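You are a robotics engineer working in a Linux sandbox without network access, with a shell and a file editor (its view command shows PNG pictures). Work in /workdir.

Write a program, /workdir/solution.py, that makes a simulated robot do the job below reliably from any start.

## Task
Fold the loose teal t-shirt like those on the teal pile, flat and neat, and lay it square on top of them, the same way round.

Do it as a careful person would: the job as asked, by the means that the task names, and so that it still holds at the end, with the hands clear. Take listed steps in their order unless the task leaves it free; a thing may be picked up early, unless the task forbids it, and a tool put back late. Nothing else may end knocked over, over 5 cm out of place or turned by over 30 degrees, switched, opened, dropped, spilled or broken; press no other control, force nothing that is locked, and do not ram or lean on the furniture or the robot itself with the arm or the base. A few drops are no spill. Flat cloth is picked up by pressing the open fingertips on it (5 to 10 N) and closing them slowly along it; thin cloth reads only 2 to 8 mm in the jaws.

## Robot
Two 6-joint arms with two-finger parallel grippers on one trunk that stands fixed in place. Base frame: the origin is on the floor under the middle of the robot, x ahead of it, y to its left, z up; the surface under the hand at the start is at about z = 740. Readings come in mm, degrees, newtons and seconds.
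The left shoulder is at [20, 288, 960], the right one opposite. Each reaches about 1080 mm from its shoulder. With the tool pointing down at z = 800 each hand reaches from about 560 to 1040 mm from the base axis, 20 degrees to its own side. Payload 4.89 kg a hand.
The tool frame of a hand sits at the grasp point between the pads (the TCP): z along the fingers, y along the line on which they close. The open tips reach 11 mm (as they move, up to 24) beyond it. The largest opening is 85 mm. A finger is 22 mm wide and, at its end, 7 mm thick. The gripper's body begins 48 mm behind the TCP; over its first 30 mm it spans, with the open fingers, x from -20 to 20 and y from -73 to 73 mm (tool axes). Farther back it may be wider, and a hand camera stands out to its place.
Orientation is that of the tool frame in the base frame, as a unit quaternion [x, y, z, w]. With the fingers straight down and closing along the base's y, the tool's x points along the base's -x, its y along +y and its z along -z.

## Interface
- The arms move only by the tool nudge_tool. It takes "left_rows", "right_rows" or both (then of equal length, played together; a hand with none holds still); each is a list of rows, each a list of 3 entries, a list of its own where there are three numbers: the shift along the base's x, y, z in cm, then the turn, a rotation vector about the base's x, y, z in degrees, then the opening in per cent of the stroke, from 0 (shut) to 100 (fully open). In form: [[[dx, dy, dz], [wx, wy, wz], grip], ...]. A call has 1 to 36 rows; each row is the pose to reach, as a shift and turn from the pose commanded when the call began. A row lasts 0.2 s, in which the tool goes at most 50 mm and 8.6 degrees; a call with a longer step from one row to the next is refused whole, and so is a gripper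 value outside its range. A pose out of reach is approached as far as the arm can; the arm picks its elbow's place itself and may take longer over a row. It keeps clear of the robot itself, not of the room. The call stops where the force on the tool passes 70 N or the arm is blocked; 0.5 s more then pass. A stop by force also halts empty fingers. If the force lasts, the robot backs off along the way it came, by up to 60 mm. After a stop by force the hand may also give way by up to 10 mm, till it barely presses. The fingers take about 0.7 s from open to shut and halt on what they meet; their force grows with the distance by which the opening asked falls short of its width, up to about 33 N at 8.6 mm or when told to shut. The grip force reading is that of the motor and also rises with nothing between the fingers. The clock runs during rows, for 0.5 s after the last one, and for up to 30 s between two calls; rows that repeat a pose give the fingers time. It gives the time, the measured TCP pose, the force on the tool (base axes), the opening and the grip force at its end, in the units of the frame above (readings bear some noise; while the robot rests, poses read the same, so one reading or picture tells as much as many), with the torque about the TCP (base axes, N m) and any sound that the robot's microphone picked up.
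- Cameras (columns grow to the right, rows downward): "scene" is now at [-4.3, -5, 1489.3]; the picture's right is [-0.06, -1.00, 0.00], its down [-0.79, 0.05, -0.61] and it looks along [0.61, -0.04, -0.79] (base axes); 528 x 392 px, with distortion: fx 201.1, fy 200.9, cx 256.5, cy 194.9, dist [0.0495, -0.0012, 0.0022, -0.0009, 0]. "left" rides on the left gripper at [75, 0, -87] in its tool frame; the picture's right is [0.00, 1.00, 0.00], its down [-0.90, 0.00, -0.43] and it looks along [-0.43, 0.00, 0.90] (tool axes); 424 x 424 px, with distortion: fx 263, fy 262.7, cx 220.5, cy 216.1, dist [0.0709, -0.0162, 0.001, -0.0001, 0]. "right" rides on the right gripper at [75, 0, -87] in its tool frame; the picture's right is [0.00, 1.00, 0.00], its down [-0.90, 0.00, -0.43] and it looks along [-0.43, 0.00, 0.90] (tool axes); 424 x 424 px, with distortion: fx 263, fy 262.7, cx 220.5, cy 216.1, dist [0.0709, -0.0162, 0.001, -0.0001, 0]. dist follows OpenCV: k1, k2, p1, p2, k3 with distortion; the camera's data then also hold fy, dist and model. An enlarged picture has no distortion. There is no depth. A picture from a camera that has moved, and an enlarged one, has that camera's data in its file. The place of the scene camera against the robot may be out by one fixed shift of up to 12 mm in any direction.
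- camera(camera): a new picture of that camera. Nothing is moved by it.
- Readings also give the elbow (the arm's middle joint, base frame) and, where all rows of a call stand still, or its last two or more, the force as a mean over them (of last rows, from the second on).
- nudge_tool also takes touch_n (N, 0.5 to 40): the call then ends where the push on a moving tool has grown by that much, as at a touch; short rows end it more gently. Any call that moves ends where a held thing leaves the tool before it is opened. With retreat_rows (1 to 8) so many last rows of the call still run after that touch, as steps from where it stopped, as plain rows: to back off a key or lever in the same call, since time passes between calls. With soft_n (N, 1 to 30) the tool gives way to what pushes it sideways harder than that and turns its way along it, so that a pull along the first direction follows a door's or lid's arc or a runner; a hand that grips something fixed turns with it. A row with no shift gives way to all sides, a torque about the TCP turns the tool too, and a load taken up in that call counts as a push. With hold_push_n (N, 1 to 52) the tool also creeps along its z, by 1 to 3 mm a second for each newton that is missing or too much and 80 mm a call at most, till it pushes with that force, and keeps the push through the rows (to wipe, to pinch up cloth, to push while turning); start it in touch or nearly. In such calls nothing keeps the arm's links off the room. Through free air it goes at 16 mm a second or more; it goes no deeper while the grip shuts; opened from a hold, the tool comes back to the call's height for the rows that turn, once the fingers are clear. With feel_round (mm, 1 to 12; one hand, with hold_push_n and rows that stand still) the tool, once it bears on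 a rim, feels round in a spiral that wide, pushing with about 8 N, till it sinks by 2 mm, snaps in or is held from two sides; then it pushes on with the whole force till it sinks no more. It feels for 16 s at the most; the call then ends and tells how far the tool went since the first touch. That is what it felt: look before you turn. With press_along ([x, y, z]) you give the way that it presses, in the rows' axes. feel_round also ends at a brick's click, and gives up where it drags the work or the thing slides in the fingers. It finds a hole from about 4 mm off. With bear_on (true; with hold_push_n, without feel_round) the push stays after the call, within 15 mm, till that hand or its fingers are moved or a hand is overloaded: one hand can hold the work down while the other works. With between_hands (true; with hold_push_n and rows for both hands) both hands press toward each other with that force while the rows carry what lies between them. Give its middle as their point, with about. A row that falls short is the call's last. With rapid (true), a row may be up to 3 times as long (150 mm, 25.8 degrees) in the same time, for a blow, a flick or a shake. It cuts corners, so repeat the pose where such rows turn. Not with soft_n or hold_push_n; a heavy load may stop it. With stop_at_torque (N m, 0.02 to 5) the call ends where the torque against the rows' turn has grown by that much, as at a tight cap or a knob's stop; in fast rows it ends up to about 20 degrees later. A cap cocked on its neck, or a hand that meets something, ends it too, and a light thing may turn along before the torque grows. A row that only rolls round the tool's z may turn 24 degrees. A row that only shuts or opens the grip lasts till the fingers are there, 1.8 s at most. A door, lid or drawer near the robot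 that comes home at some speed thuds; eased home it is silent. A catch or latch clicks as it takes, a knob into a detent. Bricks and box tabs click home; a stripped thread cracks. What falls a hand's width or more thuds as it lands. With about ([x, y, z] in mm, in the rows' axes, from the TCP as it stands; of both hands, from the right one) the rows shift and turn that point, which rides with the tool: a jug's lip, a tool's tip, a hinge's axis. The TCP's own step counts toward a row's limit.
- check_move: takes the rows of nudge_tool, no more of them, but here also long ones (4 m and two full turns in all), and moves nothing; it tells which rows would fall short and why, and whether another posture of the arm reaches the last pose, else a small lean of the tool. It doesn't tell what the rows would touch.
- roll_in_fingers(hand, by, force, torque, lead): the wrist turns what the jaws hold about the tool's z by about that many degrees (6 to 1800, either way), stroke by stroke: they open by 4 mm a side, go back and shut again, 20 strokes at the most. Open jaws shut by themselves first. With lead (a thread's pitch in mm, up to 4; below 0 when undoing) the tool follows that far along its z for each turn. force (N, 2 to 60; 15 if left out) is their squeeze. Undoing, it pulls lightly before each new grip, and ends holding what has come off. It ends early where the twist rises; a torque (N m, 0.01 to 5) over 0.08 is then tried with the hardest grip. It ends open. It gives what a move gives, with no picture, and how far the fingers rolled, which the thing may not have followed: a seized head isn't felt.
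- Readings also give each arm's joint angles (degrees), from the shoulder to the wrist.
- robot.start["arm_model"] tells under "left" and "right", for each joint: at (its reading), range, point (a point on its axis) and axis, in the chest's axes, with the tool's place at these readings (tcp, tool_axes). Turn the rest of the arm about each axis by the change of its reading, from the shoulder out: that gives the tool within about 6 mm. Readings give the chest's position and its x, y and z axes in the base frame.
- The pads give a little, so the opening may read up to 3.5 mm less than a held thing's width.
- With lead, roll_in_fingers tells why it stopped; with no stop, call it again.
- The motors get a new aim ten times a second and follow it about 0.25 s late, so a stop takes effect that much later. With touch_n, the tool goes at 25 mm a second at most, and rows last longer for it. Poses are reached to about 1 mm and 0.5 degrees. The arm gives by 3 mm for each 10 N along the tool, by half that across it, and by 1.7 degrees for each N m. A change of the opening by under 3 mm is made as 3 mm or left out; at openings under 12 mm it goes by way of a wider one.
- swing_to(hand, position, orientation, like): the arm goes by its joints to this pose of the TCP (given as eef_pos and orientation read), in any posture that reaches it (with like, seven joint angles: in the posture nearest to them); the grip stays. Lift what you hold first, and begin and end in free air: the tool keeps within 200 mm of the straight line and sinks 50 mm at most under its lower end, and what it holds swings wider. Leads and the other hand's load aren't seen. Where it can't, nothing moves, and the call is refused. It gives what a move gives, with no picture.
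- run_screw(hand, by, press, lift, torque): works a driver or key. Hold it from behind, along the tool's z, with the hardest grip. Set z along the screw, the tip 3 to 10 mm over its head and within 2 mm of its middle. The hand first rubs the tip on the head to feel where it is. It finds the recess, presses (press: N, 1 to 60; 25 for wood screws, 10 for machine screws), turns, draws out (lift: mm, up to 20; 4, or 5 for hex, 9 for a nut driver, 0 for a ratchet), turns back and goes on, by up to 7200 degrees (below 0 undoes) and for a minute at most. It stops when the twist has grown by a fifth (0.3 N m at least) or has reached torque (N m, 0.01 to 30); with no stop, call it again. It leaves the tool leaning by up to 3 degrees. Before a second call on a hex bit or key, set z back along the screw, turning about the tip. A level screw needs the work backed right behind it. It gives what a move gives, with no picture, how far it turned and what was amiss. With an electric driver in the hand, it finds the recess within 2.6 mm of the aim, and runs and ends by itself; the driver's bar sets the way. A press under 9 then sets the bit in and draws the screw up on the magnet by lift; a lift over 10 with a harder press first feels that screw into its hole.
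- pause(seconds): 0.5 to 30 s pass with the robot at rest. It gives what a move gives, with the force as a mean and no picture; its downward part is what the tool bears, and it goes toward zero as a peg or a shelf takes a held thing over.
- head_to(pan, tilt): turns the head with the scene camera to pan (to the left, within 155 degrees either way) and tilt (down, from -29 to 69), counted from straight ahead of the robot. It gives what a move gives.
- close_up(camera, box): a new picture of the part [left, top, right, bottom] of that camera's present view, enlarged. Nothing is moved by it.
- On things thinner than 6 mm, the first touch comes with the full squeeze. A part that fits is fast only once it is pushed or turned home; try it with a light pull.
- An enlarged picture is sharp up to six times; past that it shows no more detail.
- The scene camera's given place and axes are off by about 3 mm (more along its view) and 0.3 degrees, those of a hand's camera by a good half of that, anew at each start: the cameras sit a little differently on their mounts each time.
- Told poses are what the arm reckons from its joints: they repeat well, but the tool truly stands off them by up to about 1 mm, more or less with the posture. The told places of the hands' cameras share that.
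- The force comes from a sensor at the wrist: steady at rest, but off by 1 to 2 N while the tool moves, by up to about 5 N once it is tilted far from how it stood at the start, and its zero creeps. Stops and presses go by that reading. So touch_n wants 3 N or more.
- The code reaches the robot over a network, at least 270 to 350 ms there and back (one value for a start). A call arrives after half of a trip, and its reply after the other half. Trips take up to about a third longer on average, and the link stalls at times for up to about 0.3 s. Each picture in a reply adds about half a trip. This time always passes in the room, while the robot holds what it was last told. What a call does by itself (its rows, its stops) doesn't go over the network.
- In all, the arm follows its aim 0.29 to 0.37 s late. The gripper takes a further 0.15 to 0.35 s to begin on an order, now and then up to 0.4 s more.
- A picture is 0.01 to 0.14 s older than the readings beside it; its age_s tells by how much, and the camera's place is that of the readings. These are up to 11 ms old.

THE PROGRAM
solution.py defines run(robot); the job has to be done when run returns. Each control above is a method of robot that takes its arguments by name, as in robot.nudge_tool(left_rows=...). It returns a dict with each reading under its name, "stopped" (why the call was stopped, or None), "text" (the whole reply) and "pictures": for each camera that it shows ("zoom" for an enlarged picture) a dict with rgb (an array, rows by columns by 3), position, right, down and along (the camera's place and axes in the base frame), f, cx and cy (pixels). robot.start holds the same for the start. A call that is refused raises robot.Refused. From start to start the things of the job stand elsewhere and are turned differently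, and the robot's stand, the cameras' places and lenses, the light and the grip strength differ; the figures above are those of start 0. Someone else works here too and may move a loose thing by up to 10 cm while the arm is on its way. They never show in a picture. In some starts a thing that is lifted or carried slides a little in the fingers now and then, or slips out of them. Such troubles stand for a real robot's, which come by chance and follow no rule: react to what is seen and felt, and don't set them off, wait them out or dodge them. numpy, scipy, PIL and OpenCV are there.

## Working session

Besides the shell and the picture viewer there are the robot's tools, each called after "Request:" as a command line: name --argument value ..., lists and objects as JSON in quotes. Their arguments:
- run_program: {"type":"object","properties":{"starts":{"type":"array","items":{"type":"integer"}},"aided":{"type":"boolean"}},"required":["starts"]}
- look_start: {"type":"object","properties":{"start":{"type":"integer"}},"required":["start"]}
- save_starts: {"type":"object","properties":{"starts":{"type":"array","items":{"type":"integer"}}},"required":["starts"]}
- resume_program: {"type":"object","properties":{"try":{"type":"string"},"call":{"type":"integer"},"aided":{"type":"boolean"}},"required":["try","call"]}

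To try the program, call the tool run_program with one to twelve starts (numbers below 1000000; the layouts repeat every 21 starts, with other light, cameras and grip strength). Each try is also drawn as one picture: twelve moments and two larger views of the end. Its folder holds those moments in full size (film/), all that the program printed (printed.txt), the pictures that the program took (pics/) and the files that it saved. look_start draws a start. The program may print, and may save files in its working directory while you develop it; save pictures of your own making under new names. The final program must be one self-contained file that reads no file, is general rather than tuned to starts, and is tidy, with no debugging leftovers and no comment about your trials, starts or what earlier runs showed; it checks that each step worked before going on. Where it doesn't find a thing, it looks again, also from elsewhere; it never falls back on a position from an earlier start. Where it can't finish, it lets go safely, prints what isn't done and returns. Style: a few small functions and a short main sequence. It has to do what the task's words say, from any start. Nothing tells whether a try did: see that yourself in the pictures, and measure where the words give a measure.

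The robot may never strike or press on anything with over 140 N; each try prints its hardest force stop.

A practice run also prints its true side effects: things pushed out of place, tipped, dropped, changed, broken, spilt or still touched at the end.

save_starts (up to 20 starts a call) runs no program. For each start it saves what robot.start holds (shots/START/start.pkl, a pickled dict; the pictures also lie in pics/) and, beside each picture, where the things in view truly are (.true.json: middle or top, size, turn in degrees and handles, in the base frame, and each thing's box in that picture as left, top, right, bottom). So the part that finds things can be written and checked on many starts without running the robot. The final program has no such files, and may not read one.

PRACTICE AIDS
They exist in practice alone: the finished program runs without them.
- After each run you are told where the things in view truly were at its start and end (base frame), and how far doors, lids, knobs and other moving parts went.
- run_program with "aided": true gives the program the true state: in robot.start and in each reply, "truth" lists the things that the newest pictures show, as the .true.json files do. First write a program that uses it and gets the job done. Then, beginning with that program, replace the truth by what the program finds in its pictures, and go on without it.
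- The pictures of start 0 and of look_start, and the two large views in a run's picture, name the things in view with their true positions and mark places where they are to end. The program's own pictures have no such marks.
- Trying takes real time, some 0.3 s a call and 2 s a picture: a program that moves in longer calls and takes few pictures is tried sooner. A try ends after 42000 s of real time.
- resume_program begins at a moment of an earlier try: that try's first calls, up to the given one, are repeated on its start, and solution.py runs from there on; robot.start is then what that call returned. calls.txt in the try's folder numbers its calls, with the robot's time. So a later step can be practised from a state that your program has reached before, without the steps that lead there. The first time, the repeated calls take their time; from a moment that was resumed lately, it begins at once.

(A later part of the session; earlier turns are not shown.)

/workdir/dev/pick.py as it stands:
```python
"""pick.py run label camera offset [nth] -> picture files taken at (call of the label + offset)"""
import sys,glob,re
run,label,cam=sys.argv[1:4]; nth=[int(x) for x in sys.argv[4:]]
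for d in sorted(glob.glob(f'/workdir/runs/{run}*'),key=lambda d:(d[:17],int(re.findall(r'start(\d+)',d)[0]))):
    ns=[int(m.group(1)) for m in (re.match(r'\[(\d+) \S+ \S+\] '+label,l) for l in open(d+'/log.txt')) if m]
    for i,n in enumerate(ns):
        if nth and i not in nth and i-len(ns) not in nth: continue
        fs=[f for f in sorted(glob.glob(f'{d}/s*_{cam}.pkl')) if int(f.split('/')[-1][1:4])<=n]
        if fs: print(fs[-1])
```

View /tmp/a.png

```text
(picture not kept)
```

```bash
cd /workdir/dev; python - <<'E'
import re
s=open('core_v9.py').read()
for n in ('turn_over','fold_in_half','take_packet','lay_on_pile'):
    m=re.search(r'^def %s\(.*?(?=^(def |class |# ---|[A-Z_]+ = )|\Z)'%n,s,re.S|re.M); print(m.group(0))
E
grep -n "^SLACK\|^CARRY\|^FOLD\|^HOLD\|^[A-Z_, ]* = " core_v9.py | tail -8
for d in ../runs/009_* ../runs/010_*; do echo $d; grep -E "\] (half|packet|stacked)" $d/log.txt | cut -c1-220; done
```

```text
def turn_over(rig, line, arch, short, drop, height):
    """Carry the pinched cloth over a fold line, whose frame points to the hands; on a slip, lay it back and tell so."""
    starts, middles, ends = dict(rig.poses), {}, {}
    landings = {hand: line.world(line.local(grip_point(start)[:2]) * [-1, 1] + [short, 0]) for hand, start in starts.items()}
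    for hand in sorted(SIDE, key=lambda h: -np.linalg.norm(landings[h] - shoulder(h)[:2])):
        start, out = starts[hand], short - line.local(landings[hand])[0]
        wanted = pose(landings[hand], TABLE_Z + height, 30 * unit(line.angle), start[5])
        ends[hand] = rig.fitted(hand, wanted, ends.get(OTHER[hand]), GRIP_DEPTH)
        middles[hand] = start + (ends[hand] - start) * out / (2 * out - short) + [0, 0, arch * out, 0, 0, 0, 0]
    try:
        rig.move(raised(starts, 12), middles, raised(ends, drop), ends, speed=170)
    except Slip:
        rig.holding.clear()
        halfway = {hand: (starts[hand] + rig.poses[hand]) / 2 for hand in SIDE}
        rig.move(raised(halfway, np.linalg.norm((halfway["left"] - starts["left"])[:2]) / 2), raised(starts, 6), speed=170)
        return False
    trace("flap", shoot=["scene"], rig=rig, truth=True)
    return True



def fold_in_half(rig, plan, frame):
    """Carry the strip's right end over to the left; gives the fold's frame, pointing to the open end, or None."""
    # Pinching the fold later draws some of the upper half into it, so that half is made the longer for it.
    collar_right = frame.axes[0, 1] > 0
    line = Frame(frame.world([CROSS_FOLD + (26 if collar_right else -26), 0]), frame.angle + 180 * collar_right)
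    trace("strip", np.array([sides_at(plan, frame, a) for a in range(80, 700, 100)]).T.round().tolist())
    end = np.mean([ends_of_line(plan, line, across)[1] for across in (-105, 105)]) - END_DEPTH
    corners = line.world([[end, across] for across in sides_at(plan, line, end - 30) + [END_INSET, -END_INSET]])
    places = min((dict(zip(SIDE, order)) for order in (corners, corners[::-1])),
                 key=lambda places: max(np.linalg.norm(p - way * line.axes[0] - shoulder(hand)[:2])
                                        for hand, p in places.items() for way in (0, 2 * end - SLACK - 50)))
    pinch_places(rig, places, 2.0, yaw=line.angle + 90, opening=60, surface=TABLE_Z + 4, slack=90)
    if turn_over(rig, line, arch=0.9, short=SLACK + 50, drop=SLACK, height=32):
        return Frame(line.origin, line.angle + 180)
    return None



def take_packet(rig, fold, facing, pile):
    """Look at the folded shirt and pinch its fold, leaning the tools as they will lean over the pile."""
    sights = look(rig, {"left": fold.world([100, 0])}, 1150, [parked("right")])
    plan = Plan(sights, rig.table, TABLE_Z + 10).leave_out(pile.world(FOLDED), 12)
    outline, edge = box(0, 320, 2 * FOLD + 16), plan.edge()
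    fold = plan.fit(outline, fold, (60, 40, 25))
    fold = plan.fit(outline, fold, (25, 15, 10, 8), edge[fold.local(edge)[:, 0] < 220])
    trace("packet", fold, plan.misfit(fold.world(outline), 45), np.array([ends_of_line(plan, fold, a) for a in (-100, 0, 100)]).T.round().tolist(),
          np.array([sides_at(plan, fold, a) for a in (30, 130, 230)]).T.round().tolist(), plan=plan, outline=fold.world(outline), truth=True)
    if plan.misfit(fold.world(outline), 45).sum() > 40:
        raise Trouble("the shirt did not fold neatly")
    middle = np.mean([sides_at(plan, fold, along) for along in (40, 80)])
    places = [fold.world([ends_of_line(plan, fold, across)[0] + 14, across]) for across in (middle - HOLD, middle + HOLD)]
    places.sort(key=lambda place: -place @ unit(facing + 90))
    top = fold_holds(rig, laying_frames(pile)[0], 2 * HOLD, CARRY_Z)
    pinch_places(rig, dict(zip(SIDE, places)), 4.0, opening=53, surface=TABLE_Z + 6, slack=20, flips=(0,),
                 yaw={hand: facing - 90 * side for hand, side in SIDE.items()},
                 tilt={hand: np.clip(-side * top[hand][3:5] @ pile.axes[1], 0, 36) for hand, side in SIDE.items()})



def lay_on_pile(rig, facing, pile):
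    """Lift the shirt by its pinched fold, bring it over the pile's collar end and lay it down toward the robot."""
    points = np.array([grip_point(rig.poses[hand])[:2] for hand in SIDE])
    start, span = Frame(points.mean(0), facing), np.linalg.norm(points[0] - points[1]) + 3
    twists = {hand: rig.poses[hand][5] - facing for hand in SIDE}
    tilts = {hand: rig.poses[hand][3:5] @ start.axes[1] for hand in SIDE}

    def between(first, last, share, z):
        frame = Frame(first.origin + (last.origin - first.origin) * share, first.angle + (last.angle - first.angle) * share)
        return fold_holds(rig, frame, span, z, tilts, twists)

    top, end = laying_frames(pile)
    rig.move(raised(rig.poses, 30), *[between(start, top, share, CARRY_Z) for share in np.linspace(0, 1, 6)], speed=190, rest=3)
    seen = find_prints(Plan([rig.picture("right")], rig.table, PILE_Z))
    trace("over", [(pile.local(p.origin), wrap(p.angle - pile.angle)) for p in seen], shoot=["scene"], rig=rig, truth=True)
    rig.move(between(top, end, 0, CARRY_Z - 20), between(top, end, 0.5, (CARRY_Z + RELEASE_Z) / 2 - 5),
             between(top, end, 1, RELEASE_Z), speed=160)
    trace("down", truth=True)
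    return let_go(rig, SIDE)



33:PILE_SIZE = np.array([372.0, 286.0])
34:SHOULDER_HOLD = np.array([53.0, FOLD])
35:CORNER_HOLD = np.array([LENGTH - 16, HALF_BODY - 25])
156:LEANS = np.array([tilt * unit(way) for tilt in range(6, 98, 6) for way in range(0, 360, 20)])
455:HALF_FOLDED = np.array([[153, 0], [155, 45], [168, 72], [152, 90], [146, 138], [-179, 138]])
456:FOLDED = np.vstack([HALF_FOLDED, HALF_FOLDED[:0:-1] * [1, -1]])
1043:CARRY_Z, RELEASE_Z = PILE_Z + FOLDED_LENGTH + 5, PILE_Z + 26
1044:HOLD, END_INSET, END_DEPTH, SLACK, PAT = 66, 36, 28, 70, False
../runs/009_start168
[50 134s 5329] packet Frame([472.  55.],449.2) [0. 0.] [[1.0, -3.0, 3.0], [326.0, 302.0, 299.0]] [[-133.0, -132.0, -128.0], [132.0, 133.0, 127.0]]
[61 170s 6449] stacked [(array([-14.1,   7.5]), 7.0450995270458066)] 48.06
[66 185s 6583] stacked [(array([-14.6,   7.3]), 7.0913733349413235)] 47.00
../runs/009_start170
[50 133s 5579] packet Frame([475. 285.],446.7) [0. 0.] [[1.0, -5.0, 7.0], [287.0, 286.0, 290.0]] [[-141.0, -130.0, -142.0], [135.0, 133.0, 127.0]]
[60 168s 6687] stacked [(array([ 23.1, -13.2]), 3.746879968170049)] 3.12
[65 183s 6846] stacked [(array([ 21.6, -11.3]), 8.66485464929903)] 3.25
../runs/009_start171
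../runs/009_start172
[54 143s 5917] packet Frame([472. 120.],449.8) [0. 0.] [[0.0, -3.0, 2.0], [345.0, 345.0, 344.0]] [[-136.0, -138.0, -133.0], [149.0, 142.0, 135.0]]
[69 190s 7242] stacked [(array([-11.1,  -6.5]), 15.148194802710094)] 1.44
../runs/009_start174
[50 132s 5480] packet Frame([475.  75.],448.6) [0. 0.] [[-0.0, -2.0, 3.0], [318.0, 305.0, 298.0]] [[-134.0, -135.0, -130.0], [136.0, 133.0, 128.0]]
[61 171s 6685] stacked [(array([-16.2,   0.5]), 9.97626644770827)] 58.88
../runs/009_start177
[62 163s 5471] packet Frame([633.  60.],449.3) [0. 0.] [[-1.0, -5.0, 4.0], [349.0, 323.0, 337.0]] [[-139.0, -135.0, -122.0], [156.0, 145.0, 128.0]]
[72 194s 6505] stacked [(array([12.4,  7.5]), 8.452659096779001)] 0.00
[85 224s 6839] stacked [(array([6.8, 9.5]), 6.779039312333623)] 0.00
../runs/009_start178
[57 148s 5396] packet Frame([481. -31.],447.0) [0. 0.] [[2.0, -1.0, 1.0], [300.0, 302.0, 304.0]] [[-135.0, -135.0, -130.0], [143.0, 138.0, 131.0]]
[68 182s 6434] stacked [(array([ -1.9, -23.2]), 13.830425181876365)] 0.00
[76 200s 6597] stacked [(array([-14. , -21.9]), 15.09072203920934)] 0.00
../runs/009_start180
[50 136s 5751] packet Frame([474.  55.],444.5) [0. 0.] [[7.0, -3.0, -0.0], [296.0, 294.0, 302.0]] [[-137.0, -135.0, -144.0], [143.0, 135.0, 131.0]]
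[62 175s 6959] stacked [(array([ 4.4, 25.2]), 11.573739606817838)] 0.00
../runs/009_start182
[62 172s 5452] packet Frame([607. -86.],447.9) [0. 0.] [[-1.0, -2.0, 4.0], [324.0, 301.0, 317.0]] [[-142.0, -133.0, -125.0], [161.0, 160.0, 148.0]]
[72 205s 6583] stacked [(array([22.1, 14. ]), 11.520043641492492)] 18.06
[85 239s 6979] stacked [(array([9.8, 7. ]), 9.481512196490712)] 2.38
../runs/009_start185
[60 154s 5381] packet Frame([ 465. -160.],447.3) [0. 0.] [[2.0, -2.0, 1.0], [298.0, 291.0, 294.0]] [[-134.0, -132.0, -145.0], [134.0, 131.0, 129.0]]
[71 194s 6731] stacked [(array([  1.8, -10.2]), 5.6650584020895)] 0.00
[79 211s 6917] stacked [(array([-6.6, -5.3]), 6.613273694908656)] 0.00
../runs/009_start187
[54 142s 5937] packet Frame([469. 148.],448.7) [0. 0.] [[-1.0, -1.0, 7.0], [362.0, 337.0, 342.0]] [[-138.0, -143.0, -131.0], [140.0, 137.0, 132.0]]
[64 174s 6866] stacked [(array([ 27.5, -12. ]), 1.291921337146647)] 3.44
../runs/009_start188
[50 131s 5167] packet Frame([471. 259.],444.9) [1.1 0. ] [[-1.0, -2.0, 5.0], [366.0, 355.0, 348.0]] [[-139.0, -131.0, -124.0], [134.0, 133.0, 133.0]]
[60 165s 6401] stacked [(array([27.2,  6. ]), 7.466666826640619)] 0.69
../runs/010_start189
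[42 109s 4837] half Frame([476.  71.],268.7) 341.39 0
[50 128s 5525] packet Frame([447.  84.],440.3) [0. 0.] [[2.0, -5.0, 2.0], [320.0, 294.0, 304.0]] [[-139.0, -139.0, -130.0], [137.0, 142.0, 146.0]]
[61 167s 7414] stacked [(array([-21.8,   1. ]), 6.065678020650893)] 0.00
[67 184s 7665] stacked [(array([-21.9,   1.7]), 6.663542249773855)] 0.00
../runs/010_start191
[42 117s 5422] half Frame([475. 300.],267.4) 347.27 97.40
[50 136s 6087] packet Frame([448. 227.],441.9) [0. 0.] [[-1.0, -4.0, 10.0], [311.0, 300.0, 323.0]] [[-140.0, -135.0, -133.0], [134.0, 140.0, 135.0]]
[60 169s 7685] stacked [(array([-27. ,  -7.2]), 2.274839699131803)] 8.31
../runs/010_start192
[42 109s 4869] half Frame([481. 210.],266.9) 343.28 2.98
[50 128s 5577] packet Frame([468. 214.],443.7) [0. 0.] [[-0.0, -2.0, 2.0], [349.0, 336.0, 322.0]] [[-146.0, -141.0, -131.0], [135.0, 140.0, 137.0]]
[60 163s 7289] stacked [(array([-19.7, -15.1]), -1.1581347142539187)] 13.62
../runs/010_start193
[42 116s 5110] half Frame([473. 123.],90.4) 294.97 0
[50 135s 5835] packet Frame([469. 118.],273.9) [0. 0.] [[3.0, -2.0, -6.0], [332.0, 331.0, 340.0]] [[-132.0, -131.0, -138.0], [152.0, 132.0, 121.0]]
[61 170s 7322] stacked [(array([ 2.6, -7. ]), 9.15351505302479)] 330.56
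../runs/010_start194
[42 112s 5228] half Frame([468.  16.],267.4) 324.45 30.47
[57 147s 6060] packet Frame([481. -16.],448.5) [0. 0.] [[1.0, -1.0, -2.0], [317.0, 316.0, 324.0]] [[-136.0, -133.0, -133.0], [137.0, 137.0, 130.0]]
[68 186s 8016] stacked [(array([ 27.7, -23.2]), 5.610336000957034)] 0.12
[81 215s 8100] stacked [(array([ 18.7, -18.1]), 4.4517680477656825)] 0.00
../runs/010_start196
[42 109s 4889] half Frame([476. 115.],88.5) 299.38 0
[50 128s 5631] packet Frame([473. 117.],272.5) [0. 0.] [[2.0, -1.0, -2.0], [333.0, 330.0, 333.0]] [[-132.0, -134.0, -133.0], [141.0, 127.0, 123.0]]
[62 165s 7566] stacked [(array([ 1.7, -1.1]), 10.89254868432019)] 3.25
../runs/010_start198
[42 111s 5229] half Frame([639.  71.],267.4) 334.56 0
[62 164s 5952] packet Frame([615.  78.],442.2) [0. 0.] [[0.0, -3.0, 4.0], [335.0, 298.0, 309.0]] [[-132.0, -126.0, -125.0], [129.0, 130.0, 128.0]]
[72 199s 7728] stacked [(array([-29.6, -10.3]), 4.199257482586091)] 0.06
../runs/010_start200
[42 108s 4752] half Frame([464.  25.],268.2) 336.06 51.40
[57 143s 5520] packet Frame([464. -29.],447.9) [0. 0.] [[-0.0, -4.0, 0.0], [308.0, 302.0, 316.0]] [[-141.0, -137.0, -136.0], [137.0, 138.0, 140.0]]
[69 183s 7715] stacked [(array([55.7, -8.4]), 9.554285800434911)] 0.50
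../runs/010_start201
[42 113s 4862] half Frame([468.  32.],89.1) 321.98 0
[50 132s 5549] packet Frame([474.  39.],269.5) [0. 0.] [[-0.0, -1.0, 1.0], [325.0, 317.0, 331.0]] [[-138.0, -135.0, -134.0], [139.0, 135.0, 133.0]]
[60 164s 7288] stacked [(array([-21.2,  -9.6]), 5.060048143097646)] 2.31
../runs/010_start202
[42 108s 4971] half Frame([580. 168.],268.6) 334.03 0
[57 141s 5772] packet Frame([559. 179.],442.0) [0. 0.] [[-1.0, -2.0, 2.0], [324.0, 315.0, 321.0]] [[-141.0, -137.0, -126.0], [138.0, 135.0, 131.0]]
[68 176s 7556] stacked [(array([-38.8, -22.1]), 2.7013978250578248)] 1.19
[74 193s 7772] stacked [(array([-38.7, -21.8]), 2.867961080932787)] 1.75
../runs/010_start204
[42 112s 4818] half Frame([479. 202.],269.6) 331.37 0
[50 130s 5592] packet Frame([432. 230.],437.1) [0. 0.] [[1.0, -4.0, 1.0], [319.0, 292.0, 304.0]] [[-146.0, -143.0, -129.0], [142.0, 138.0, 142.0]]
[61 168s 7487] stacked [(array([-21.9, -11. ]), 6.807272839679541)] 3.31
../runs/010_start208
[42 108s 4553] half Frame([473. 120.],88.6) 315.52 0
[50 128s 5233] packet Frame([480. 121.],271.3) [0. 0.] [[1.0, -2.0, -2.0], [319.0, 314.0, 316.0]] [[-133.0, -136.0, -136.0], [139.0, 137.0, 127.0]]
[60 164s 7268] stacked [(array([-8.2,  2.2]), 8.145944304381686)] 0.69
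```

```bash
cd /workdir/dev; cat skew.py; python skew.py 009 010 2>&1 | tail -30
```

```text
"""skew.py runs: print against the line of the fold pinch, before and after"""
import sys,re,glob,pickle,subprocess,numpy as np
from core import *
for run in sys.argv[1:]:
  for f in subprocess.run(['python','pick.py',run,'packet','left','0'],capture_output=True,text=True).stdout.split():
    p,poses,tab,truth=pickle.load(open(f,'rb')); d=f.rsplit('/',1)[0]; T=open(d+'/log.txt').read(); T=T[T.index('] packet'):]
    m=re.search(r'Frame\(\[(.*?)\],(.*?)\)',T); fold=Frame(np.array(m[1].split(),float),float(m[2]))
    m=re.search(r'l(\[.*?\]) w(\d\.\d|1\d\.\d) .*?r(\[.*?\]) w(\S+)',T); L,R=(grip_point(np.array(eval(m[i])+[0.]))[:2] for i in (1,3))
    pr=find_prints(Plan([Sight(p,poses)],tab,772)); s=re.search(r'stacked \[\(array\(\[(.*?)\]\), (.*?)\)',T)
    if pr and s: print(d[-3:],'print in fold frame',fold.local(pr[0].origin).round(),round(wrap(pr[0].angle-fold.angle),1),'| vs hands',round(wrap(pr[0].angle-bearing(L-R)+90),1),'holds',fold.local([L,R]).round().tolist(),m[2],m[4],'| after',s[1],s[2][:4])
168 print in fold frame [175.  -2.] 3.6 | vs hands 2.2 holds [[13.0, 67.0], [16.0, -67.0]] 4.0 8.8 | after -14.1,   7.5 7.04
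170 print in fold frame [184.   2.] 6.8 | vs hands 6.9 holds [[14.0, 55.0], [13.0, -56.0]] 4.1 8.2 | after  23.1, -13.2 3.74
172 print in fold frame [186.  -5.] 0.2 | vs hands 1.3 holds [[14.0, 61.0], [12.0, -52.0]] 3.6 7.6 | after -11.1,  -6.5 15.1
174 print in fold frame [168.  -6.] 2.5 | vs hands 2.1 holds [[14.0, 68.0], [15.0, -66.0]] 4.0 7.2 | after -16.2,   0.5 9.97
177 print in fold frame [194.   9.] -1.6 | vs hands -0.3 holds [[16.0, 76.0], [13.0, -59.0]] 6.1 6.8 | after 12.4,  7.5 8.45
178 print in fold frame [173. -15.] 11.4 | vs hands 7.9 holds [[7.0, 60.0], [14.0, -52.0]] 4.5 7.0 | after  -1.9, -23.2 13.8
180 print in fold frame [187.  20.] 7.7 | vs hands 6.0 holds [[13.0, 79.0], [17.0, -74.0]] 4.8 8.0 | after  4.4, 25.2 11.5
182 print in fold frame [201.  13.] 4.0 | vs hands 6.2 holds [[17.0, 77.0], [12.0, -57.0]] 4.8 6.7 | after 22.1, 14.  11.5
185 print in fold frame [175.  -9.] 3.2 | vs hands 2.6 holds [[11.0, 66.0], [12.0, -67.0]] 4.8 6.7 | after   1.8, -10.2 5.66
187 print in fold frame [206.  -5.] 2.7 | vs hands 2.6 holds [[12.0, 46.0], [12.0, -47.0]] 5.1 6.1 | after  27.5, -12.  1.29
188 print in fold frame [203.   4.] 4.5 | vs hands 4.9 holds [[16.0, 65.0], [15.0, -67.0]] 4.9 6.6 | after 27.2,  6.  7.46
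189 print in fold frame [167.  19.] 4.1 | vs hands 4.1 holds [[16.0, 86.0], [16.0, -85.0]] 8.1 8.1 | after -21.8,   1.  6.06
191 print in fold frame [166.  -2.] -3.9 | vs hands 0.3 holds [[26.0, 84.0], [14.0, -86.0]] 5.9 8.1 | after -27. ,  -7.2 2.27
192 print in fold frame [180.  -2.] 5.6 | vs hands 1.6 holds [[18.0, 92.0], [31.0, -98.0]] 8.1 8.1 | after -19.7, -15.1 -1.1
194 print in fold frame [157.  -6.] 3.0 | vs hands 5.2 holds [[291.0, 88.0], [284.0, -95.0]] 11.3 8.9 | after  27.7, -23.2 5.61
198 print in fold frame [168.  -2.] 1.2 | vs hands 1.4 holds [[21.0, 78.0], [21.0, -78.0]] 10.8 9.2 | after -29.6, -10.3 4.19
200 print in fold frame [179.   0.] 0.2 | vs hands 2.7 holds [[278.0, 94.0], [270.0, -89.0]] 9.5 15.2 | after 55.7, -8.4 9.55
202 print in fold frame [163.  -8.] 0.7 | vs hands 0.3 holds [[20.0, 85.0], [21.0, -85.0]] 8.4 9.5 | after -38.8, -22.1 2.70
204 print in fold frame [163.  -3.] 5.5 | vs hands 4.8 holds [[16.0, 93.0], [18.0, -96.0]] 8.8 9.2 | after -21.9, -11.  6.80
```

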